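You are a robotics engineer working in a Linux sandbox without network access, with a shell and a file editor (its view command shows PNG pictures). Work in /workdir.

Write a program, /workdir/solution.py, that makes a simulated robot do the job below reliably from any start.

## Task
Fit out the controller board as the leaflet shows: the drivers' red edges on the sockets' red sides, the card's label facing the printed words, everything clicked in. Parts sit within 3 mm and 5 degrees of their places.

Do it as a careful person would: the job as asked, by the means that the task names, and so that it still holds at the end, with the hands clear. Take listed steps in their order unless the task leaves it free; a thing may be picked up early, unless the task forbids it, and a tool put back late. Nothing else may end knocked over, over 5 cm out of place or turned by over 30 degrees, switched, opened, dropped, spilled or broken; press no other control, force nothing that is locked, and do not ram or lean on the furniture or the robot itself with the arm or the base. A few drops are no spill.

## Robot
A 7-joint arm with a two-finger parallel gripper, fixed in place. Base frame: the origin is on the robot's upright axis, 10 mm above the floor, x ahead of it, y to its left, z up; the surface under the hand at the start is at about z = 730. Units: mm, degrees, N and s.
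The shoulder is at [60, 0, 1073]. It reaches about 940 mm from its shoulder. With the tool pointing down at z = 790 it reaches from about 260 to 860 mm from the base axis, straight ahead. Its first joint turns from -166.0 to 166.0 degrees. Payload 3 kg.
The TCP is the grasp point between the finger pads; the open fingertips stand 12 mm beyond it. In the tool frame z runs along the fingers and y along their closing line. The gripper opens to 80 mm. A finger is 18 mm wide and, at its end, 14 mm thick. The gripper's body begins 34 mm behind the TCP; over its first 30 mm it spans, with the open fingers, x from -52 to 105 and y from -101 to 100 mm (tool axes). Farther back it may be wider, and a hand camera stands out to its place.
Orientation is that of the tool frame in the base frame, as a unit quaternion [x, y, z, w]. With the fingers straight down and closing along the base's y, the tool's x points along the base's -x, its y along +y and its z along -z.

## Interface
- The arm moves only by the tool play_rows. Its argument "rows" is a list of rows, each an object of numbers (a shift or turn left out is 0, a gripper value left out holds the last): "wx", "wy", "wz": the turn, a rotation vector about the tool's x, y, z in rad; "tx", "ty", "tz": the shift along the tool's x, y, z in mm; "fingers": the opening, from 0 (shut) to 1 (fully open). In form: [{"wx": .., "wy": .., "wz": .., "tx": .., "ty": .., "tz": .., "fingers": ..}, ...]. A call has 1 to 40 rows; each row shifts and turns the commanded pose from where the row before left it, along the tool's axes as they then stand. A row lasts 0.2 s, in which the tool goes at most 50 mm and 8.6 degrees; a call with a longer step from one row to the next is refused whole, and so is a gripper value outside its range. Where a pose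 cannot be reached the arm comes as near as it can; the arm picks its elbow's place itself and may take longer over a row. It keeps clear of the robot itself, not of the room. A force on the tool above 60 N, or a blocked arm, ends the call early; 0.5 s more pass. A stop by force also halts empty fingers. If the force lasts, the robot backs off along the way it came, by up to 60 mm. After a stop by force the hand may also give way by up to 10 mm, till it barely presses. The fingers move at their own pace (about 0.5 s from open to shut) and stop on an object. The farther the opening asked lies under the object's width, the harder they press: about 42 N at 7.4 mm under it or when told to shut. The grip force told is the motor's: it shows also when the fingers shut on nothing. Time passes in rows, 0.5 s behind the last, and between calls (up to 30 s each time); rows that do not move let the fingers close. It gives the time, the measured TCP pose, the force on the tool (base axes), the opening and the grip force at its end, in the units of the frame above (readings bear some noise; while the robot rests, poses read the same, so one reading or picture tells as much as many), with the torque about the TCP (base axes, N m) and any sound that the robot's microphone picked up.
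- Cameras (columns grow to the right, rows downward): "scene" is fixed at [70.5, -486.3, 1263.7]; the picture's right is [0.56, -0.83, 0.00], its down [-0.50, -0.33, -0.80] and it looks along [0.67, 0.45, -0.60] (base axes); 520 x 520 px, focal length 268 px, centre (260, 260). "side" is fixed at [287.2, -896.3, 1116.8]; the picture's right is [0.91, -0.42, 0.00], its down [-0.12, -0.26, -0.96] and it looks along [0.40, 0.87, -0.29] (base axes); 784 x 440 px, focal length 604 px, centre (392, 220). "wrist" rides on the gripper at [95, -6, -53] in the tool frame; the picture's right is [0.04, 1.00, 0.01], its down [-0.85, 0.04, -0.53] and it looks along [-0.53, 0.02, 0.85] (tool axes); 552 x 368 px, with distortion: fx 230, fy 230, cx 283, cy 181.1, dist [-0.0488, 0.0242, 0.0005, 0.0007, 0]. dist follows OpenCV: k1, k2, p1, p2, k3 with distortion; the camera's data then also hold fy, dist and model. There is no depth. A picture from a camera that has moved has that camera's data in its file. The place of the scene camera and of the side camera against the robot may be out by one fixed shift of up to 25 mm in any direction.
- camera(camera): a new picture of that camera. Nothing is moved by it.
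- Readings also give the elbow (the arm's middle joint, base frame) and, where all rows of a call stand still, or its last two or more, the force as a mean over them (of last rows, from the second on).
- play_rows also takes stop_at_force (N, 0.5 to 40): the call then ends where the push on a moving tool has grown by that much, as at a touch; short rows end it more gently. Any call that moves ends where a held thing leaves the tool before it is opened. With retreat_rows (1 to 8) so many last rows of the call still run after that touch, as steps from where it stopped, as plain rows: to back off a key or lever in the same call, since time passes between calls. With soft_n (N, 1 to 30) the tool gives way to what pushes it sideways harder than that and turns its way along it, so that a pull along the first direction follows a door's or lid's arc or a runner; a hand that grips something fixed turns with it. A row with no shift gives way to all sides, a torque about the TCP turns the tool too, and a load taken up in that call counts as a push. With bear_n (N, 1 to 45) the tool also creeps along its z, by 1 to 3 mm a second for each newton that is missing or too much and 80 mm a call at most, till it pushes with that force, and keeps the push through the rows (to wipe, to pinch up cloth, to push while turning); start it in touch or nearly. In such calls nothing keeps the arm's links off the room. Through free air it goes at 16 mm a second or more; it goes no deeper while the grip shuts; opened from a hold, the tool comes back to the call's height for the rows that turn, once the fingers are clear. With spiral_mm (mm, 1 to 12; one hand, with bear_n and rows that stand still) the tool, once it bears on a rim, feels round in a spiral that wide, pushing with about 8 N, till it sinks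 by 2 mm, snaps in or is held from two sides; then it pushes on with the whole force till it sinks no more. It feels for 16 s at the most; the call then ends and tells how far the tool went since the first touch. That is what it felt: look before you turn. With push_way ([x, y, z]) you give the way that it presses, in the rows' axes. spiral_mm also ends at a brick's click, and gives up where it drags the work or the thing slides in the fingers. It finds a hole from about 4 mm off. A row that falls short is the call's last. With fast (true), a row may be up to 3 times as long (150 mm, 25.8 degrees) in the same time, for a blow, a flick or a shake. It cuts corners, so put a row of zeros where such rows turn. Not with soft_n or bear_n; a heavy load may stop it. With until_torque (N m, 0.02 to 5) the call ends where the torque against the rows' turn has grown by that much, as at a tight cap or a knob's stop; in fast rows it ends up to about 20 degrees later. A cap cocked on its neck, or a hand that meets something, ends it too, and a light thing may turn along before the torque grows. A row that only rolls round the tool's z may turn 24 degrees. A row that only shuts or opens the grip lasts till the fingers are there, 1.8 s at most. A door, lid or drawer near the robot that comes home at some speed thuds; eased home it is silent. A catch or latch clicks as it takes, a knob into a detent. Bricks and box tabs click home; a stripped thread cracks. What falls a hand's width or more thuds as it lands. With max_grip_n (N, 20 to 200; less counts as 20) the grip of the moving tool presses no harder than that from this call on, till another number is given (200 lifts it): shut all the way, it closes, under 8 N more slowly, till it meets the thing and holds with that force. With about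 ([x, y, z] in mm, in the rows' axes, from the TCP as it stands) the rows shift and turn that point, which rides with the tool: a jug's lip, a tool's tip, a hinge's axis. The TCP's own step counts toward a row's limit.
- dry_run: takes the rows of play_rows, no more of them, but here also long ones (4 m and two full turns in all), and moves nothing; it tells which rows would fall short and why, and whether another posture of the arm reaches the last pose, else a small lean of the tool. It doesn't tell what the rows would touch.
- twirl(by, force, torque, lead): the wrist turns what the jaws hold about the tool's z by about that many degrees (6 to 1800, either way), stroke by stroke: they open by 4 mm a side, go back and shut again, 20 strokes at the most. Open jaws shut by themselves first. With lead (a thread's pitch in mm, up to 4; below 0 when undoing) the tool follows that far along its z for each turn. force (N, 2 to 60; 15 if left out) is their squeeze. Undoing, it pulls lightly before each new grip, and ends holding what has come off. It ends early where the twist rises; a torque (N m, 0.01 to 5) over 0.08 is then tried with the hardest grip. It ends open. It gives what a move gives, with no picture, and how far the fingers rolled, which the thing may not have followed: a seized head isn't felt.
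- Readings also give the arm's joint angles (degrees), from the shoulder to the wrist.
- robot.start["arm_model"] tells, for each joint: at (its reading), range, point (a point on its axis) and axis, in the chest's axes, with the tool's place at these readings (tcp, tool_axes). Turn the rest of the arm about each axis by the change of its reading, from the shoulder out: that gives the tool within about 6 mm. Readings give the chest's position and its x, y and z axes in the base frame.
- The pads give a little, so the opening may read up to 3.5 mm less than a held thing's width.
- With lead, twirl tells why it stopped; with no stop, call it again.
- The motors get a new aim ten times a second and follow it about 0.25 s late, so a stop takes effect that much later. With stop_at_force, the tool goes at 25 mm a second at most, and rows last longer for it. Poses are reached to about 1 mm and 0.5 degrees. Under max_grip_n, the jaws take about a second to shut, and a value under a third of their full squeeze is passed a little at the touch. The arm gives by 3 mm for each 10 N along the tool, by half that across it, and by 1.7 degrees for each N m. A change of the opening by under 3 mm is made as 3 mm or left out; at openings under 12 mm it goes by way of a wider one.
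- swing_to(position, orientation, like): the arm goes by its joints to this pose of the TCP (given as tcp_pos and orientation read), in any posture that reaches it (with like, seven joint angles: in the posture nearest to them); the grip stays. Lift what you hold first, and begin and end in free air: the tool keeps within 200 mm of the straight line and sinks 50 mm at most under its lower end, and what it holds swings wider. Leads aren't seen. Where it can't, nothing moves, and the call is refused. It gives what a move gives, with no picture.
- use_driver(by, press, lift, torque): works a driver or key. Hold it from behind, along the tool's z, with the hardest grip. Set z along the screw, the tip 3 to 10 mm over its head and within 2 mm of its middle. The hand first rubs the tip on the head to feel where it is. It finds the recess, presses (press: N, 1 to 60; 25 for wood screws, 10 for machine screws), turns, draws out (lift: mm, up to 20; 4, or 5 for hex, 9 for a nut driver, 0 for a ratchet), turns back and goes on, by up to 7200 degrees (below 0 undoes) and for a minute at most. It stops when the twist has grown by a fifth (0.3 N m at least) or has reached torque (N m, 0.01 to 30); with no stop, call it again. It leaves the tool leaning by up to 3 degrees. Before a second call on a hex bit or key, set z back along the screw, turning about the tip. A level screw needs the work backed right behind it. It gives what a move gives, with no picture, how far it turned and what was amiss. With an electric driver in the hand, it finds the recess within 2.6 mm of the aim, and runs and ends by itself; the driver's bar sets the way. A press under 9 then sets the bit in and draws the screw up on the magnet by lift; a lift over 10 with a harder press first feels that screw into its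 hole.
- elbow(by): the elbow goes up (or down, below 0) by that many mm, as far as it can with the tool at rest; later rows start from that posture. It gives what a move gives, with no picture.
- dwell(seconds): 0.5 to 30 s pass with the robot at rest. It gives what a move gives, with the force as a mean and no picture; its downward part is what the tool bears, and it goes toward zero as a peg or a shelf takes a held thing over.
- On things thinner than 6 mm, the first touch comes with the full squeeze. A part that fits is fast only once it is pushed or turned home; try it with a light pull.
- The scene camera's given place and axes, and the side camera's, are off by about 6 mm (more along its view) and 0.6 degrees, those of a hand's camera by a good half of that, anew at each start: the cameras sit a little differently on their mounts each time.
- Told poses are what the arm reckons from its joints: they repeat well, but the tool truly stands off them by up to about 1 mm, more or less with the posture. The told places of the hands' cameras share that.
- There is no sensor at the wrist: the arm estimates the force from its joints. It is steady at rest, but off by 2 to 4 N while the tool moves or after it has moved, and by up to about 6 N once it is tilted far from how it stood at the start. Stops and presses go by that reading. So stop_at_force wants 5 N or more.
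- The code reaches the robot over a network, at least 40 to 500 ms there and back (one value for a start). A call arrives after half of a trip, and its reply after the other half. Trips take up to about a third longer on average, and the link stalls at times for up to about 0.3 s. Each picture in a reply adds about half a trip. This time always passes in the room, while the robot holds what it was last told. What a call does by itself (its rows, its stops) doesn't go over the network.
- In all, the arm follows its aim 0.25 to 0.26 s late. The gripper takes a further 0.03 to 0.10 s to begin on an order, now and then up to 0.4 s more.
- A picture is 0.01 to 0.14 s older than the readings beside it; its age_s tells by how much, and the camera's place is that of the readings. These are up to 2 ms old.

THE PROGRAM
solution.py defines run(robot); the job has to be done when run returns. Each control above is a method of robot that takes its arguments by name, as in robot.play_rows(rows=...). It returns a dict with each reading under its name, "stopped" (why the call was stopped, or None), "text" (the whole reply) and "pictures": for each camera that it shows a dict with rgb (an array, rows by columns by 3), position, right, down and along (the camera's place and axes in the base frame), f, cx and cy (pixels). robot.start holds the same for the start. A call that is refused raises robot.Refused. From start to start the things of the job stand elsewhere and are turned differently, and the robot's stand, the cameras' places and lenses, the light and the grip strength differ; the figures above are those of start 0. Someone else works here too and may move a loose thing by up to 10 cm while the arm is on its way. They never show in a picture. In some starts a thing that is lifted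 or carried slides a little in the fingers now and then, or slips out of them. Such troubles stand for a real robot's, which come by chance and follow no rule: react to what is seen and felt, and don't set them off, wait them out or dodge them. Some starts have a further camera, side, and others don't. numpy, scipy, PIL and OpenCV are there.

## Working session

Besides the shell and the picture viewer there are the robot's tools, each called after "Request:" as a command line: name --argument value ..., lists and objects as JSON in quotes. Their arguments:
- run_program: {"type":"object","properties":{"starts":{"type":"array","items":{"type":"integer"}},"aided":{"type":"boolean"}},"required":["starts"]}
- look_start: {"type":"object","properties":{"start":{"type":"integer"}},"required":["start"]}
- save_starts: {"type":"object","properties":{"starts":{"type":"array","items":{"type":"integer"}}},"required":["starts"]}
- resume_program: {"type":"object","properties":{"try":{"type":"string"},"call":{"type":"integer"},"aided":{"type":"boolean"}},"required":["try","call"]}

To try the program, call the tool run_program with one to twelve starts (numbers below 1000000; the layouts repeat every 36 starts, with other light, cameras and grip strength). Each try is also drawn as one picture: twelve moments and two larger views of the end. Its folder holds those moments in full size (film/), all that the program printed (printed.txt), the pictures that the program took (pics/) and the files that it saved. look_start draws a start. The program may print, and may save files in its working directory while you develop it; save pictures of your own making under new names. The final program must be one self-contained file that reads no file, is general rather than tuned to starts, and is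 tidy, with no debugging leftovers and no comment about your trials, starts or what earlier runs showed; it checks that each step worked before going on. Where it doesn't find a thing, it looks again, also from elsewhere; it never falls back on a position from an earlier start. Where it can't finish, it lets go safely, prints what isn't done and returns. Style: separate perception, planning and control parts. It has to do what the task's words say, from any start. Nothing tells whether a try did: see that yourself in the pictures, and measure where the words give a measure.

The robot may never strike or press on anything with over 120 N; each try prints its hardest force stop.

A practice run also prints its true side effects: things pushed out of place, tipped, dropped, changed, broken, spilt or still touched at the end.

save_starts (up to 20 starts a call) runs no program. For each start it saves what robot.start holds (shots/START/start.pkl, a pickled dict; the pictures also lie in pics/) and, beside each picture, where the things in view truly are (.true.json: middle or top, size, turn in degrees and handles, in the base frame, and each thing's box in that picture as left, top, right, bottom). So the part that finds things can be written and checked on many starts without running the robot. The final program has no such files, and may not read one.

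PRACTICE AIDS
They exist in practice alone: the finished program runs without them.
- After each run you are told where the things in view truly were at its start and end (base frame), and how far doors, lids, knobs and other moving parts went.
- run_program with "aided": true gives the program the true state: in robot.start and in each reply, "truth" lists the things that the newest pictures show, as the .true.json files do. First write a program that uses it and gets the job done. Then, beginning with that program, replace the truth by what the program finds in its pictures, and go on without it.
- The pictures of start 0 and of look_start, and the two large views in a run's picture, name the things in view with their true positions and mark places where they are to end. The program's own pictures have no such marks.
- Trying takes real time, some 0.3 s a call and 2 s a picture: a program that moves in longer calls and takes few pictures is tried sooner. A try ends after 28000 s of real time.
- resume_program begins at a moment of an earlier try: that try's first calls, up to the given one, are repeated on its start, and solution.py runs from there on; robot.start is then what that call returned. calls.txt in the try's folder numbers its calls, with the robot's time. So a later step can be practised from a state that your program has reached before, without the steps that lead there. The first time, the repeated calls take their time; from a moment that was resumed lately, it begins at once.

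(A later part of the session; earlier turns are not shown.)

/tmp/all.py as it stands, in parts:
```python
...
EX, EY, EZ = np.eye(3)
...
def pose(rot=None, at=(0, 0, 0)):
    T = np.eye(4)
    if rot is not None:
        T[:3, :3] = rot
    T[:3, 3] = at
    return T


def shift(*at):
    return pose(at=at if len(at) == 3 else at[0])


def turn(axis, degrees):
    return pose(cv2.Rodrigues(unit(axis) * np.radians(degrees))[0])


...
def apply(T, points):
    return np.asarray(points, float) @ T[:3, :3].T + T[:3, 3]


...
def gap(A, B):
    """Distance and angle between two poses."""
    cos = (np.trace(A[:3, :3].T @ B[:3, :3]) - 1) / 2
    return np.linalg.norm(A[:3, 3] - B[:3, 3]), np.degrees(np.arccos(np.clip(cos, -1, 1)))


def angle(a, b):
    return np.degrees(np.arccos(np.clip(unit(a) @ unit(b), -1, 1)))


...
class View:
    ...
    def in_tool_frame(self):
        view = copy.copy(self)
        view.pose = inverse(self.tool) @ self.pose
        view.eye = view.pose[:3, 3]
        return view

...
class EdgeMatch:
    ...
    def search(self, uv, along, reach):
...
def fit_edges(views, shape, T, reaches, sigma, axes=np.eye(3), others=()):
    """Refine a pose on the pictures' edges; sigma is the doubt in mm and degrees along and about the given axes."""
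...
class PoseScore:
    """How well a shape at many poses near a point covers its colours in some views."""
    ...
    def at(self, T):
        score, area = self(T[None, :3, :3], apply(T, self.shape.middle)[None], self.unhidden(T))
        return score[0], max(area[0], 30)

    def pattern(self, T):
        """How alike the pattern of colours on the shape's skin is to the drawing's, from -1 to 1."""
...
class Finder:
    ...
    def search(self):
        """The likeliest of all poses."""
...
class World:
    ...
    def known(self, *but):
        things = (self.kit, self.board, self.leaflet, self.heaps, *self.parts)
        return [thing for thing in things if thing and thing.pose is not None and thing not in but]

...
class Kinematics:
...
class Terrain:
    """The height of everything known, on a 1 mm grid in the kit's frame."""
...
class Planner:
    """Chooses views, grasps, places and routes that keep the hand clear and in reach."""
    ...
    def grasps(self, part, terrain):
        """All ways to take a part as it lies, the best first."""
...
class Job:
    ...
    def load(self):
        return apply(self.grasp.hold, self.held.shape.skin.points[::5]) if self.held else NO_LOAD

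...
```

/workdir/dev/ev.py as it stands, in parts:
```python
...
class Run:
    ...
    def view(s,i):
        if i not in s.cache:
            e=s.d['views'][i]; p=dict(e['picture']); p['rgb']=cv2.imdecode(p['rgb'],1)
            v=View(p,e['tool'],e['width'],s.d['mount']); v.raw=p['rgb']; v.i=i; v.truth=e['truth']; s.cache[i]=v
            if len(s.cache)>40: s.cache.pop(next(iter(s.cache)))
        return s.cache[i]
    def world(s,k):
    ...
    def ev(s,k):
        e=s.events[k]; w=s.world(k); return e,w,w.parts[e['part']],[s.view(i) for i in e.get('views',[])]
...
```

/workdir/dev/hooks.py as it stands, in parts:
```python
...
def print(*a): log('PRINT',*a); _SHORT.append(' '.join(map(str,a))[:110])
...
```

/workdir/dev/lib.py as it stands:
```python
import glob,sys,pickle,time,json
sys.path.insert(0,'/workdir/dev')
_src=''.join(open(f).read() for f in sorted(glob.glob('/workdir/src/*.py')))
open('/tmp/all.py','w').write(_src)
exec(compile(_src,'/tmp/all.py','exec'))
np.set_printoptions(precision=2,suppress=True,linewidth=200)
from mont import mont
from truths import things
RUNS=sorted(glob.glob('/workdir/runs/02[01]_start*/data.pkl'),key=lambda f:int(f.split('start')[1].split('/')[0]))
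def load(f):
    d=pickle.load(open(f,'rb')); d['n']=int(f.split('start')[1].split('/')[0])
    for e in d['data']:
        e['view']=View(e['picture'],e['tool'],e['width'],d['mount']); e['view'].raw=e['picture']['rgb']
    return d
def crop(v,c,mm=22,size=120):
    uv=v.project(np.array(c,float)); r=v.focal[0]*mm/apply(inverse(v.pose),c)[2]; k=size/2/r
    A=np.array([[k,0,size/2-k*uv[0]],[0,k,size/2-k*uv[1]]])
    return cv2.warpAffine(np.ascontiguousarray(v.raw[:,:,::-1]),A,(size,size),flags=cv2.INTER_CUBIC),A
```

```bash
cd /workdir; W=140 dev/lg 027_start11 | sed -n '/FIT the card/,/FIT the two/p' | grep -v "touch r\|lower\|press 5 \|swing\|follow"; cd dev; cat > /tmp/a.py <<'E'
from ev import *
def tilt(T): return np.degrees(np.arctan2(-T[2,0],-T[2,2]))
for run,k in (('027_start12',22),('027_start3',145)):
    r=Run(run); kin=Kinematics(r.d['start'])
    e,w,part,_=r.ev(k); P=Planner(kin,w); terrain=Terrain(w,part); seen=set()
    for g in P.grasps(part,terrain):
        key=(np.abs(g.hold[1,:3]).argmax(),round(g.width,1))
        if key not in seen: seen.add(key); print(run,key,'m %.2f bite %.2f tilt %.0f open %.1f'%(g.merit,g.bite,tilt(g.tool),g.opening))
E
./py /tmp/a.py; cd ..; grep -h "hold " runs/027_*/log.txt | python -c "
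import sys,re,numpy as np
for l in sys.stdin:
    m=re.search(r'hold (\w+) .* d \[(.*?)\] rot (\S+) c (\S+) e (\S+).*TRUE off \[(.*?)\] tilt (\S+)',l)
    if not m: continue
    d=np.array(m[2].split(),float); t=np.array(m[6].split(),float)
    if np.linalg.norm(t)>2.8 or np.linalg.norm(d)>2.5 or abs(float(m[3]))>7: print(m[1],d,m[3],'c',m[4],'e',m[5],'T',t,m[7])
"
```

```text
[751 1419s] FIT the card
[755 1430s] search card ev 106 v [132, 133] at [249.3 -62.3 15. ] tilt 0 m 2.08 c 0.79 p 0.65 e 0.87 rest T [-0.2 0.2 0.8] tilt 0
[755 1430s] plan card ev 107 seat tilt 0 yaw -68 m 1.00 bite 1.00 w 2.0 open 13.0 0.0s
[761 1440s] creep 0.3 xy [-0.3 0. ] tilt 0 F [ 1.6 -0.8 -0.4]
[762 1441s] grip 1.2
[764 1446s] play_rows ['stopped in row 11: the held thing left the tool; the commanded pose is now the measured one'] F [-0.2, -0.8, 1.4] w 
[764 1446s] PRINT the card: stopped in row 11: the held thing left the tool; the commanded pose is now the measured one; trying again.
[769 1453s] search card ev 108 v [134, 135] at [148.5 -79.1 -6.6] tilt 110 m 0.24 c -0.33 p 0.41 e 0.78 free T [-38.5 16.6 -7.8] tilt 90
[769 1453s] search card ev 109 v [134, 135] at [168. -42.4 0.9] tilt 90 m 1.98 c 0.63 p 0.61 e 0.95 rest T [-0.4 -0.1 -0.3] tilt 90
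[773 1463s] search card ev 110 v [134, 135, 136, 137] at [167.9 -42.3 0.8] tilt 90 m 1.78 c 0.50 p 0.67 e 0.84 rest T [-0.1 0.1 -0.5] tilt 9
[777 1473s] search card ev 111 v [138, 139] at [167.9 -42.4 1.1] tilt 90 m 1.64 c 0.33 p 0.72 e 0.85 rest T [ 0.3 -0. -0.1] tilt 90
[777 1473s] plan card ev 112 lay tilt -0 yaw 108 m 0.17 bite 0.18 w 29.8 open 42.8 0.3s
[785 1492s] creep 2.8 xy [0.3 0.5] tilt -0 F [-0.1 -0.2 2.6]
[786 1493s] grip 28.7
[789 1497s] hold card ev 113 v [140] d [-0. 0. -0.1] rot 0.2 c 0.66 e 0.99 [0. 0. 0.] T [-0.4 -0.1 0.2] tilt 90 flip 0.46 0.78
[792 1505s] creep 0.1 xy [-0. 0.3] tilt -0 F [ 0.5 -0.4 0.8]
[798 1513s] search card ev 114 v [141, 142] at [ 117.3 -200.8 -7.3] tilt 90 m 2.16 c 0.80 p 0.71 e 0.90 rest T [-0.5 -0.6 0.5] tilt 90
[798 1513s] plan card ev 115 stand tilt -48 yaw 64 m -0.24 bite 0.01 w 22.3 open 35.3 0.2s
[812 1540s] creep 2.4 xy [-0.7 -1.2] tilt -48 F [ 4.2 -0.1 1.2]
[813 1542s] grip 21.2
[818 1550s] hold card ev 116 v [143, 144] d [ 0.2 0.1 -0.4] rot 3.4 c 0.74 e 0.90 [-1. 0. 5.] T [-0.3 -0.1 -0. ] tilt 42 flip 0.69 1.18
[827 1567s] creep -0.7 xy [-0.4 0.1] tilt 42 F [ 0.4 -1.3 0.5]
[835 1581s] search card ev 117 v [145, 146] at [243.2 -38.1 14.7] tilt 0 m 2.21 c 0.73 p 0.58 e 0.88 rest T [-0.4 -0.8 0.5] tilt 0
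[835 1581s] plan card ev 118 seat tilt 0 yaw -85 m 1.00 bite 1.00 w 2.0 open 13.0 0.0s
[841 1593s] creep -0.0 xy [-0.3 0.3] tilt 0 F [ 2.3 -0.8 0.8]
[842 1594s] grip 1.2
[847 1607s] hold card ev 119 v [147, 148] d [-0.5 -0.1 -0.3] rot -0.1 c 0.27 e 0.99 [0. 0. 0.] T [ 0.1 -0.8 -0.5] tilt 0 flip 0.00 0.38
[859 1628s] play_rows ['heard: snap'] F [0.3, -2.1, 3.6] w 1.2 q [ -32 31 7 124 -9 25 -111]
[859 1628s] press 21 True h 0.3 F [ 0. -0.9 2.4]
[859 1628s] press 50 True h 0.3 F [ 0. -0.9 2.4]
[866 1639s] refine card ev 120 v [149, 150] at [ 0. -26.1 24.4] tilt 0 m 1.68 c 0.31 p 0.56 e 0.87 free T [-0.2 -0.6 0.2] tilt 0
[866 1639s] off [ 0.1 -0.2 0.7] 0.5
[866 1639s] FIT the two-way plug
027_start12 (np.int64(2), np.float64(22.8)) m 0.16 bite 0.79 tilt -0 open 31.9
027_start3 (np.int64(2), np.float64(20.4)) m 0.30 bite 0.63 tilt -0 open 33.4
027_start3 (np.int64(0), np.float64(13.9)) m -0.11 bite 0.07 tilt -48 open 26.9
driver [-3.3  0.2  0.8] -3.6 c 0.48 e 0.72 T [0.2 0.1 0.5] 104
driver [ 4.6  0.3 -2.2] 16.1 c 0.40 e 0.56 T [ 0.1 -0.3  0.3] 104
driver [ 1.1 -0.3 -4.9] -7.8 c 0.39 e 0.52 T [-0.  -0.6 -0.9] 104
driver [ 0.3 -0.1 -0.2] 0.1 c 0.14 e 0.77 T [ 2.2 -2.6 -0.3] 106
driver [-2.3  0.2  2.3] -13.7 c 0.27 e 0.61 T [0.4 0.7 0.3] 179
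fusey [ 0.5 -0.3 -0.4] 8.0 c 0.24 e 0.79 T [-0.7 -0.4  0.1] 88
card [1.3 0.1 0.9] 0.2 c 0.30 e 1.00 T [0.1 0.3 3.4] 0
driver [-0.8 -0.1  0.1] -12.4 c 0.47 e 0.72 T [-0.3 -0.6  1. ] 103
driver [-0.7  0.1  2.8] 0.1 c 0.23 e 0.94 T [0.3 0.1 3.9] 0
fusey [-3.4 -0.1  2.1] 3.1 c 0.42 e 0.59 T [-0.1  0.2  0.5] 88
driver [-1.2 -0.1  1. ] -10.3 c 0.48 e 0.68 T [ 0.9 -0.5  0.5] 104
fusey [ 3.2 -0.  -1.9] 5.2 c 0.11 e 0.68 T [ 0.8 -1.   0.2] 1
driver [ 1.5 -0.2 -1.6] -13.2 c 0.03 e 0.62 T [1.6 1.  1.1] 179
fusey [ 2.8  0.2 -0.5] -5.4 c 0.68 e 0.65 T [-0.   0.5  0.1] 88
fusey [-1.9 -0.2  1.8] -0.8 c 0.29 e 0.41 T [1.4 1.2 0.9] 88
driver [ 5.7 -0.2 -5.3] -35.5 c 0.32 e 0.54 T [ 0.5 -0.3 -0.7] 180
plug2 [ 2.8  0.1 -1.9] -0.7 c 0.46 e 0.99 T [-0.2 -0.8  0.2] 90
driver [2.4 0.1 1.3] 15.1 c 0.48 e 0.56 T [ 0.9 -0.3  0.5] 104
```

```bash
cd /workdir/dev; cat > holds.py <<'E'
from ev import *
def true_of(part,T,truth):
    m=apply(T,part.shape.middle); L=[t for t in truth or [] if {'fan':'bracket'}.get(part.kind,part.kind) in t['name']]
    return min(L,key=lambda t:np.linalg.norm(m-t['centre'])) if L else None
def holds(pat):
    for name in sorted(glob.glob('/workdir/runs/'+pat+'/data.pkl')):
        name=name.split('/')[-2]; r=Run(name)
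        for k,e in enumerate(r.events):
            if e['what']!='hold': continue
            w=r.world(k); part=w.parts[e['part']]; vd=r.d['views'][e['views'][-1]]; T=vd['tool']@e['hold']; t=true_of(part,T,vd['truth'])
            if t is None: continue
            yield name,r,k,part,vd['tool'][:3,:3].T@(t['centre']-apply(T,part.shape.middle)),t['tilt']-angle(T[:3,2],EZ),t,T
if __name__=='__main__':
    n=0
    for name,r,k,part,d,dt,t,T in holds(sys.argv[1]):
        n+=1
        if np.linalg.norm(d)>2.6 or abs(dt)>6: print(name,k,part.kind,d,'dtilt %.0f'%dt,'tilt',t['tilt'],'tooltilt %.0f'%angle(r.d['views'][r.events[k]['views'][-1]]['tool'][:3,2],-EZ))
    print(n,t)
E
./py holds.py '02[2357]_*'
```

```text
023_start2 59 driver [-0.6   1.01  3.07] dtilt -21 tilt 39 tooltilt 31
023_start2 110 fuse [-2.28  1.42  0.41] dtilt 0 tilt 40 tooltilt 0
023_start2 319 fan [-2.13 -0.2   1.84] dtilt 1 tilt 1 tooltilt 0
023_start2 324 fan [-1.68 -0.12  2.15] dtilt 1 tilt 1 tooltilt 0
023_start3 160 fuse [ 0.23 -0.53  0.05] dtilt 10 tilt 114 tooltilt 15
023_start3 268 card [ 1.63  1.3  -2.47] dtilt 2 tilt 2 tooltilt 0
025_start11 145 card [-1.22  0.06 -1.63] dtilt 19 tilt 90 tooltilt 0
025_start11 157 card [ 2.75  0.31 12.52] dtilt -9 tilt 81 tooltilt 0
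025_start2 53 driver [2.11 0.68 1.53] dtilt -0 tilt 0 tooltilt 0
025_start2 63 driver [-1.66 -0.27  2.12] dtilt -0 tilt 0 tooltilt 0
025_start2 76 fuse [-2.84  0.92  0.61] dtilt 0 tilt 40 tooltilt 0
025_start2 83 fuse [-2.12  1.27  0.83] dtilt -0 tilt 40 tooltilt 0
025_start3 66 driver [ 1.25  0.55 -3.33] dtilt 1 tilt 1 tooltilt 0
025_start4 108 card [-0.09  0.17  0.21] dtilt 25 tilt 90 tooltilt 0
025_start4 118 card [-1.72  0.77  0.73] dtilt 25 tilt 90 tooltilt 0
025_start4 119 card [-1.73  0.76  0.63] dtilt 25 tilt 90 tooltilt 0
025_start4 120 card [-1.22  1.39  0.73] dtilt 25 tilt 90 tooltilt 0
025_start4 121 card [-1.65  1.26  0.52] dtilt 25 tilt 90 tooltilt 0
025_start4 122 card [-1.3   1.19  0.62] dtilt 25 tilt 90 tooltilt 0
025_start4 123 card [-1.81  0.56  0.22] dtilt 25 tilt 90 tooltilt 0
025_start4 124 card [-1.67  0.7   1.02] dtilt 25 tilt 90 tooltilt 0
025_start7 70 fuse [-1.43  0.62  0.73] dtilt -10 tilt 0 tooltilt 0
025_start7 77 fuse [ 0.28  0.49 -0.96] dtilt -10 tilt 0 tooltilt 0
025_start7 97 fuse [-0.46  0.64 -0.47] dtilt -8 tilt 1 tooltilt 0
025_start7 104 card [ 3.23  1.23 -0.85] dtilt -0 tilt 0 tooltilt 0
025_start9 38 driver [-1.33 -0.17  2.26] dtilt 0 tilt 104 tooltilt 56
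025_start9 45 driver [ 0.56 -2.56  2.63] dtilt -7 tilt 97 tooltilt 39
025_start9 46 driver [-1.74 -2.13  1.86] dtilt -7 tilt 97 tooltilt 39
025_start9 56 driver [-1.1  -0.29  2.36] dtilt 1 tilt 1 tooltilt 0
025_start9 63 driver [-1.41  0.72  2.33] dtilt 0 tilt 104 tooltilt 56
025_start9 89 driver [1.7  0.33 2.33] dtilt 0 tilt 104 tooltilt 16
025_start9 95 driver [ 0.93 -0.16  2.45] dtilt -0 tilt 0 tooltilt 0
025_start9 103 fuse [ 0.81 -0.62  3.04] dtilt 0 tilt 88 tooltilt 0
025_start9 106 fuse [-0.98 -0.47  2.46] dtilt 0 tilt 88 tooltilt 0
025_start9 115 fuse [-0.85 -0.01  2.59] dtilt 0 tilt 88 tooltilt 0
025_start9 118 fuse [-1.13  0.18  2.39] dtilt 0 tilt 88 tooltilt 0
025_start9 130 fuse [-1.7  -0.32  2.23] dtilt 0 tilt 88 tooltilt 0
025_start9 133 fuse [-0.17 -0.47  2.62] dtilt 0 tilt 88 tooltilt 1
025_start9 136 fuse [-1.4  -0.41  2.63] dtilt 0 tilt 88 tooltilt 0
025_start9 139 fuse [-0.37  0.23  2.8 ] dtilt 0 tilt 88 tooltilt 0
025_start9 148 fuse [0.32 0.28 2.61] dtilt -2 tilt 88 tooltilt 0
025_start9 151 fuse [ 0.31 -0.13  2.71] dtilt -0 tilt 88 tooltilt 0
025_start9 154 fuse [-0.84  0.    3.06] dtilt 0 tilt 88 tooltilt 0
025_start9 157 fuse [-1.03  0.14  2.52] dtilt 0 tilt 88 tooltilt 0
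025_start9 166 fuse [-0.59  0.29  2.55] dtilt 0 tilt 88 tooltilt 0
025_start9 172 fuse [-1.09  0.33  3.29] dtilt 0 tilt 88 tooltilt 0
025_start9 175 fuse [-0.11  0.39  2.63] dtilt 0 tilt 88 tooltilt 0
025_start9 181 fuse [ 0.03 -0.24  2.73] dtilt 0 tilt 88 tooltilt 0
025_start9 187 fuse [-0.75 -0.03  2.76] dtilt 0 tilt 88 tooltilt 0
025_start9 196 card [-0.45  0.29  2.86] dtilt -0 tilt 0 tooltilt 0
025_start9 200 plug [0.74 0.26 2.48] dtilt -0 tilt 90 tooltilt 33
025_start9 205 plug [-2.79 -0.65  4.64] dtilt -17 tilt 1 tooltilt 0
025_start9 209 plug [ 0.09 -0.23  2.72] dtilt -0 tilt 0 tooltilt 0
025_start9 213 plug [0.26 0.05 3.21] dtilt 0 tilt 90 tooltilt 26
025_start9 215 plug [0.4  0.04 3.16] dtilt 0 tilt 90 tooltilt 26
025_start9 216 plug [ 0.47 -0.28  3.11] dtilt 0 tilt 90 tooltilt 26
025_start9 217 plug [0.7  0.08 2.78] dtilt 0 tilt 90 tooltilt 26
025_start9 218 plug [ 0.86 -0.25  2.59] dtilt 0 tilt 90 tooltilt 26
027_start12 23 driver [0.91 3.27 0.53] dtilt 2 tilt 106 tooltilt 14
027_start14 87 card [0.22 0.24 3.41] dtilt -0 tilt 0 tooltilt 0
027_start15 95 driver [-0.19  0.25  3.9 ] dtilt -0 tilt 0 tooltilt 0
1059 {'name': 'fan bracket', 'centre': [525.0, 404.0, 828.0], 'size': [157.0, 42.0, 13.0], 'yaw': 136.0, 'tilt': 0, 'foot_top_z': [822.0, 835.0]}
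```

```bash
cd /workdir/dev; cat > t_hold.py <<'E'
from holds import *
def find2(views, world, part, hold):
    middle = apply(hold, part.shape.middle)
    scores=[PoseScore([view], world, world.known(part), part.shape, apply(view.tool, middle + 4 * EZ)) for view in views]
    out=[]
    for case,D in enumerate((np.eye(4),shift(0,0,-4),shift(0,0,6)@turn(EY,15)@shift(0,0,-6))):
        H=D@hold; middle=apply(H,part.shape.middle)
        slips = np.array(list(itertools.product(np.arange(-6, 6.1, 1.0), np.arange(-5, 15.1, 1.0), np.arange(-30, 31, 5))))
        rots = Rotation.from_rotvec(np.radians(slips[:, 2:]) * EY).as_matrix() @ H[:3, :3]
        middles = middle + slips[:, :1] * EX + slips[:, 1:2] * EZ
        areas=[max(s.at(v.tool @ H)[1], 80) for s,v in zip(scores,views)]
        col=np.mean([s(v.tool[:3, :3] @ rots, apply(v.tool, middles))[0] / a for s,v,a in zip(scores,views,areas)],0)
        def rated(T,sig):
            T, e = fit_edges([view.in_tool_frame() for view in views], part.shape, T, (2.5, 2, 1.5), sig)
            c=np.mean([s.at(v.tool@T)[0]/a for s,v,a in zip(scores,views,areas)]); p=np.mean([s.pattern(v.tool@T) for s,v in zip(scores,views)])
            m=part.shape.middle
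            return [c,p,e,*(apply(T,m)-apply(hold,m)),gap(T,hold)[1],*(apply(T,m)-apply(H,m)),gap(T,H)[1]]
        res=[rated(H,(0.15,0.15,0.15,0.3,0.5,0.3))]
        for wgt in ([1,1,0.3],[3,0.7,1.0]):
            b=(col-0.012*np.linalg.norm(slips*wgt,axis=1)).argmax()
            res.append(rated(pose(rots[b], middles[b] - rots[b] @ part.shape.middle),(0.3,0.2,0.3,0.3,0.8,0.3)))
        out.append(res)
    return out
R=[]
for name,r,k,part,d,dt,t,T in holds(sys.argv[1]):
    if np.linalg.norm(d)>2.6 or abs(dt)>5: continue
    e,w,part,vs=r.ev(k); R.append((name,k,part.kind,len(vs),t['tilt'],np.array(find2(vs,w,part,e['hold']))))
pickle.dump(R,open(sys.argv[2],'wb')); print(len(R))
E
(time ./py t_hold.py '027_start1?' /tmp/h1.pkl) 2>&1 | grep -v "^$\|user\|sys" & (./py t_hold.py '027_start?' /tmp/h2.pkl); wait
```

```text
148
152
real	0m37.663s
```

```bash
cd /workdir/dev; cat > /tmp/a.py <<'E'
import pickle,numpy as np
np.set_printoptions(precision=2,suppress=True,linewidth=200)
R=pickle.load(open('/tmp/h1.pkl','rb'))+pickle.load(open('/tmp/h2.pkl','rb'))
A=np.array([r[5] for r in R]); up=np.array([r[4]<8 for r in R]); print(A.shape,up.sum())
def run(wp,we,margin,cost,use):
    m=A[...,0]+wp*A[...,1]+we*A[...,2]
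    m=m-cost*np.linalg.norm(A[...,7:11]*[2,0,0.7,0.5],axis=-1); m[...,1:]-=margin
    for j in (1,2):
        if j not in use: m[...,j]=-9
    b=m.argmax(-1); S=np.take_along_axis(A,b[...,None,None],2)[:,:,0]
    bad=(np.abs(S[...,3])>1.8)|(np.abs(S[...,5])>2.8)|(S[...,6]>8)
    return bad[up].mean(0),bad[~up].mean(0)
for use in ((1,),(2,),(1,2)):
  for wp,we in ((0,1),(0.5,1),(1,1),(0.5,0.5)):
    for margin,cost in ((0.05,0.01),(0.1,0.02),(0.2,0.01)):
        print(use,wp,we,margin,cost,*run(wp,we,margin,cost,use))
E
python /tmp/a.py
```

```text
(300, 3, 3, 11) 107
(1,) 0 1 0.05 0.01 [0.03 0.34 0.86] [0.03 0.64 0.77]
(1,) 0 1 0.1 0.02 [0.02 0.34 0.89] [0.02 0.64 0.83]
(1,) 0 1 0.2 0.01 [0.   0.35 0.9 ] [0.01 0.64 0.84]
(1,) 0.5 1 0.05 0.01 [0.03 0.34 0.85] [0.04 0.64 0.76]
(1,) 0.5 1 0.1 0.02 [0.02 0.35 0.9 ] [0.02 0.64 0.81]
(1,) 0.5 1 0.2 0.01 [0.02 0.36 0.9 ] [0.02 0.64 0.82]
(1,) 1 1 0.05 0.01 [0.03 0.34 0.86] [0.06 0.64 0.75]
(1,) 1 1 0.1 0.02 [0.02 0.35 0.9 ] [0.02 0.64 0.78]
(1,) 1 1 0.2 0.01 [0.02 0.36 0.9 ] [0.02 0.64 0.8 ]
(1,) 0.5 0.5 0.05 0.01 [0.02 0.34 0.87] [0.05 0.64 0.76]
(1,) 0.5 0.5 0.1 0.02 [0.01 0.36 0.91] [0.02 0.64 0.83]
(1,) 0.5 0.5 0.2 0.01 [0.   0.4  0.91] [0.01 0.65 0.84]
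(2,) 0 1 0.05 0.01 [0.   0.1  0.92] [0.01 0.07 0.93]
(2,) 0 1 0.1 0.02 [0.   0.1  0.92] [0.01 0.08 0.94]
(2,) 0 1 0.2 0.01 [0.   0.1  0.92] [0.   0.1  0.94]
(2,) 0.5 1 0.05 0.01 [0.   0.1  0.92] [0.02 0.07 0.91]
(2,) 0.5 1 0.1 0.02 [0.   0.1  0.92] [0.01 0.08 0.93]
(2,) 0.5 1 0.2 0.01 [0.   0.1  0.92] [0.   0.09 0.94]
(2,) 1 1 0.05 0.01 [0.   0.1  0.92] [0.01 0.07 0.91]
(2,) 1 1 0.1 0.02 [0.   0.1  0.92] [0.01 0.08 0.92]
(2,) 1 1 0.2 0.01 [0.   0.1  0.92] [0.01 0.09 0.93]
(2,) 0.5 0.5 0.05 0.01 [0.   0.1  0.92] [0.01 0.07 0.91]
(2,) 0.5 0.5 0.1 0.02 [0.   0.1  0.92] [0.01 0.08 0.93]
(2,) 0.5 0.5 0.2 0.01 [0.   0.14 0.92] [0.01 0.11 0.94]
(1, 2) 0 1 0.05 0.01 [0.02 0.11 0.91] [0.03 0.17 0.83]
(1, 2) 0 1 0.1 0.02 [0.01 0.1  0.92] [0.01 0.13 0.88]
(1, 2) 0 1 0.2 0.01 [0.   0.11 0.92] [0.01 0.18 0.88]
(1, 2) 0.5 1 0.05 0.01 [0.02 0.11 0.9 ] [0.03 0.16 0.82]
(1, 2) 0.5 1 0.1 0.02 [0.01 0.11 0.92] [0.01 0.13 0.87]
(1, 2) 0.5 1 0.2 0.01 [0.01 0.11 0.92] [0.01 0.17 0.86]
(1, 2) 1 1 0.05 0.01 [0.02 0.11 0.9 ] [0.04 0.15 0.8 ]
(1, 2) 1 1 0.1 0.02 [0.01 0.11 0.92] [0.01 0.14 0.84]
(1, 2) 1 1 0.2 0.01 [0.01 0.11 0.92] [0.01 0.17 0.84]
(1, 2) 0.5 0.5 0.05 0.01 [0.01 0.11 0.9 ] [0.04 0.14 0.81]
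(1, 2) 0.5 0.5 0.1 0.02 [0.   0.11 0.92] [0.01 0.13 0.87]
(1, 2) 0.5 0.5 0.2 0.01 [0.   0.15 0.92] [0.01 0.18 0.87]
```

```bash
cd /workdir; for s in 2 3 4 10 11 14; do echo -n "$s: "; grep -h "lower" runs/027_start$s/log.txt | sed 's/.*xy \[//; s/\].*//; s/^ *//; s/  */,/' | tr '\n' ' '; echo; done; grep -n "snap" runs/027_start4/log.txt | head -3; sed -n '697,704p' runs/027_start3/calls.txt
```

```text
2: -0.4,-0.4 -0.5,0.1 -0.,0.4 -0.1,0.3 0.4,-0.  0.3,-0.  1.2,0.2 0.3,-0.1 0.6,0.3 -0.1,-0.3 0.2,-0.5 -0.1,-0.1 
3: 0.1,-0.2 0.5,0.2 0.4,0.  0.4,-0.2 0.2,0.3 -0.2,0.4 0.,0. 0.3,-0.7 0.6,0.3 0.4,-0.2 0.4,0.4 -0.1,-0.5 0.3,-0.1 -0.,-0.5 -0.1,-1.1 -0.,-0.5 0.4,-0.2 0.,0.5 0.,-0.1 0.4,0.1 0.4,-0.2 0.5,-0.3 -0.1,-0.2 0.1,0.2 0.1,0.1 0.5,0.6 
4: 0.5,0.4 -0.1,-0.4 0.1,0.  0.2,0.6 0.4,0.5 0.5,-0.2 -0.4,0.4 0.2,-0.1 -0.2,0.1 -0.1,-0.  -0.2,0.3 0.2,0.2 
10: 0.4,0.2 -0.1,0.2 0.4,0.1 0.5,-0.3 -0.2,-0.3 0.4,0.2 0.1,0.  0.3,0.3 0.2,-0.  0.3,-0.1 -0.4,0.3 0.1,-0.3 
11: -0.2,0.3 0.2,0.2 -0.2,-0.1 0.1,-0.2 0.5,-0.  0.5,0.2 -0.,-0.2 0.4,-0.4 -0.3,0.1 0.4,-0.1 0.1,0.2 0.1,-0.2 -0.1,-0.5 0.2,0.1 
14: -0.2,0.5 0.7,-0.7 -0.2,0.3 0.2,-0.1 0.1,-0.1 0.1,-0.  0.2,0.4 -0.1,0.1 0.3,-0.2 -0.,0.4 -0.1,0.  0.2,-0.1 
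48:[122 262s]     play_rows ['heard: snap'] F [-3.0, -5.3, 35.6] w 12.6 q [ 24  45  24 100 -27  38 -69]
80:[205 420s]     play_rows ['heard: snap'] F [-0.8, -4.6, 33.2] w 12.6 q [ 42  42   3 102  -3  35 -85]
113:[296 594s]     play_rows ['heard: snap'] F [-2.0, -4.6, 40.2] w 12.6 q [ 46  42  -3 102   4  35 -93]
697 1494.2 s play_rows
698 1495.8 s play_rows
699 1497.1 s play_rows
700 1498.3 s play_rows
701 1499.5 s play_rows
702 1501.8 s play_rows
703 1503.6 s play_rows
704 1505.4 s play_rows
```

```bash
cd /workdir/dev; cat > jumps.py <<'E'
import pickle,glob,sys,numpy as np
np.set_printoptions(precision=0,suppress=True)
for f in sorted(glob.glob('/workdir/runs/'+sys.argv[1]+'/data.pkl')):
    d=pickle.load(open(f,'rb')); st=d['start'].get('truth')
    if not st or 'views' not in d: continue
    out=[]
    # first view in which something is away from every start place although the hand has not been closed yet
    known=[(t['name'],np.array(t['centre'])) for t in st]; last=None; seen=set()
    for i,v in enumerate(d['views']):
        for t in v['truth'] or []:
            c=np.array(t['centre']); same=[np.linalg.norm(c-k) for n,k in known if n==t['name']]
            if same and min(same)>12 and np.linalg.norm(c[:2]-v['tool'][:2,3])>110: out.append(f"v{i}/c{v['call']} {t['name'][:14]} {min(same):.0f}")
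            if not same or min(same)>1: known.append((t['name'],c))
    print(f.split('/')[-2],out[:5])
E
python jumps.py '02[2357]_*' | grep -v "\[\]"
```

```text
023_start2 ['v71/c339 stepper driver 19', 'v71/c339 stepper driver 14', 'v72/c346 stepper driver 13', 'v72/c346 memory card 22', 'v93/c439 four-way termi 255']
023_start3 ['v397/c3580 four-way termi 265']
023_start8 ['v57/c269 stepper driver 32']
025_start10 ['v16/c53 stepper driver 125']
025_start11 ['v43/c211 stepper driver 125']
025_start2 ['v66/c425 yellow fuse 16', 'v66/c425 memory card 15', 'v66/c425 two-way termin 14', 'v66/c425 four-way termi 15', 'v66/c425 fan bracket 13']
025_start3 ['v63/c341 memory card 24']
027_start10 ['v46/c223 stepper driver 140']
027_start11 ['v30/c141 stepper driver 48']
027_start14 ['v54/c293 stepper driver 47']
027_start15 ['v62/c316 stepper driver 51']
027_start3 ['v67/c312 stepper driver 73', 'v143/c945 yellow fuse 37']
```

```bash
cd /workdir; W=150 dev/lg 027_start3 126 145;  W=150 dev/lg 027_start10 | grep -A22 "held thing left" | head -26 | grep -v PRINT
```

```text
[297 650s] FIT driver 4
[301 661s] follow [65, 66] True [-0.5 1. ] -0.04 sc 0.14 sh 0.74
[301 661s] search driver ev 51 v [65, 66] at [-176.8 166.5 2.3] tilt 180 m 1.31 c 0.25 p 0.62 e 0.65 rest T [0.5 0.8 0.8] tilt 180
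[301 661s] plan driver ev 52 lay tilt 8 yaw -105 m 1.00 bite 1.19 w 18.9 open 32.0 1.4s
[305 678s] creep 0.1 xy [-0.4 0.1] tilt 8 F [0.2 0.1 0.2]
[306 680s] grip 0.0
[307 682s] PRINT driver 4: the fingers did not close on the part as planned; trying again.
[310 695s] swing_to [] F [0.2, -0.2, 0.3] w 32.0 q [ -4 37 1 99 -1 43 -174]
[314 700s] follow [67, 68] True [ 0.4 -0.3] -0.17 sc 0.11 sh 0.77
[314 700s] search driver ev 53 v [67, 68] at [-172.2 152.4 2.3] tilt 180 m -0.34 c -0.66 p 0.01 e 0.22 rest T [ 5.2 -61.2 4.9] tilt 104
[314 700s] SEARCH ['driver']
[322 724s] swing_to [] F [1.5, 1.1, -1.2] w 79.9 q [-33 48 -2 69 -19 69 -66]
[328 744s] follow [70, 73] True [ 1.2 -1.6] 0.16 sc 0.12 sh 0.65
[328 744s] search driver ev 54 v [70, 74, 73, 71] at [-146.8 232.8 2.4] tilt 180 m 0.96 c 0.12 p 0.39 e 0.54 rest T [ 1.2 -0.1 1. ] tilt 180
[328 744s] search driver ev 55 v [70, 74, 71, 73] at [-93.5 216.2 38.1] tilt 144 m -0.11 c -0.14 p 0.11 e 0.41 free T [-11. -54.6 36.7] tilt 180
[332 759s] search driver ev 56 v [75, 76] at [-146.9 232.9 2.3] tilt 180 m 1.25 c 0.27 p 0.55 e 0.60 rest T [ 1.2 -0.1 0.9] tilt 180
[332 759s] search driver ev 57 v [75, 76] at [-146.9 232.9 2.3] tilt 180 m 1.25 c 0.28 p 0.55 e 0.60 rest T [ 1.2 -0.1 0.9] tilt 180
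[336 768s] search driver ev 58 v [77, 78] at [-146.9 232.7 2.3] tilt 180 m 1.22 c 0.28 p 0.56 e 0.57 rest T [ 1. -0.1 0.9] tilt 180
[336 768s] plan driver ev 59 lay tilt 8 yaw -8 m 1.00 bite 1.32 w 14.1 open 27.3 1.1s
[342 786s] creep 0.6 xy [-0.1 -0.2] tilt 8 F [0.9 1.3 0.1]
[220 462s] play_rows ['stopped in row 6: the held thing left the tool; the commanded pose is now the measured one'] F [1.8, -2.6, 0.5] w 0.0 q [-14 17
[225 470s] follow [46, 47] True [ 0.2 -0.1] -0.00 sc 0.18 sh 0.88
[225 470s] search driver ev 37 v [46, 47] at [-25.1 -73. 2.3] tilt 180 m 0.30 c 0.04 p 0.07 e 0.37 rest T [68.2 -8.9 4.5] tilt 104
[225 470s] SEARCH ['driver']
[237 507s] follow [49, 52] True [ 0. -0.2] 0.02 sc 0.17 sh 0.83
[237 507s] search driver ev 38 v [52, 53, 49] at [ -38.3 -141.2 -1.2] tilt 105 m 1.69 c 0.52 p 0.64 e 0.85 free T [-0.6 0.6 0.9] tilt 104
[241 519s] search driver ev 39 v [54, 55] at [ -38.3 -140.9 -1.8] tilt 104 m 1.74 c 0.52 p 0.61 e 0.82 rest T [-0.3 0.6 0.3] tilt 104
[241 519s] plan driver ev 40 lay tilt -0 yaw 15 m 1.00 bite 1.18 w 19.8 open 32.9 0.4s
[245 529s] creep 0.2 xy [0.6 0. ] tilt -0 F [ 0. -1.4 1. ]
[246 531s] grip 19.0
[249 534s] hold driver ev 41 v [56] d [-0.1 0.3 -0. ] rot 0.3 c 0.16 e 0.65 [0. 0. 0.] T [-0.6 0.5 -0.2] tilt 104 flip 0.12 0.13
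[252 543s] creep -0.4 xy [-0.3 0.3] tilt 0 F [ 0.7 -2.3 1.4]
[258 554s] search driver ev 42 v [57, 58] at [ 235.7 -160.5 -1.7] tilt 104 m 1.86 c 0.52 p 0.66 e 0.91 rest T [-0.1 0. 0.4] tilt 104
[258 554s] plan driver ev 43 stand tilt -56 yaw 93 m 0.53 bite 0.64 w 19.8 open 32.9 0.7s
[264 568s] creep -0.3 xy [ 0.3 -0.2] tilt -56 F [ 2.2 -2.1 -1.3]
[265 569s] grip 18.9
[268 573s] hold driver ev 44 v [59] d [-0.6 0.1 -0.6] rot 0.1 c 0.55 e 0.88 [ 0. -1. 0.] T [ 0.4 -0.2 0.5] tilt 104 flip 0.15 0.11
[271 582s] creep 0.1 xy [-0.3 0.3] tilt 33 F [ 1.2 -0.2 -1.6]
[277 594s] search driver ev 45 v [60, 61] at [ 240.2 -160.3 2.5] tilt 0 m 1.84 c 0.55 p 0.67 e 0.86 rest T [-0.7 0.5 0.6] tilt 0
[277 594s] plan driver ev 46 seat tilt -0 yaw 105 m 1.00 bite 1.00 w 13.7 open 24.7 0.0s
[283 608s] creep 0.0 xy [ 0.6 -0.1] tilt -0 F [ 1.7 -1.5 -0.2]
[284 610s] grip 12.6
[289 620s] follow [62, 63] True [0.1 0.4] -0.02 sc 0.19 sh 0.77
```

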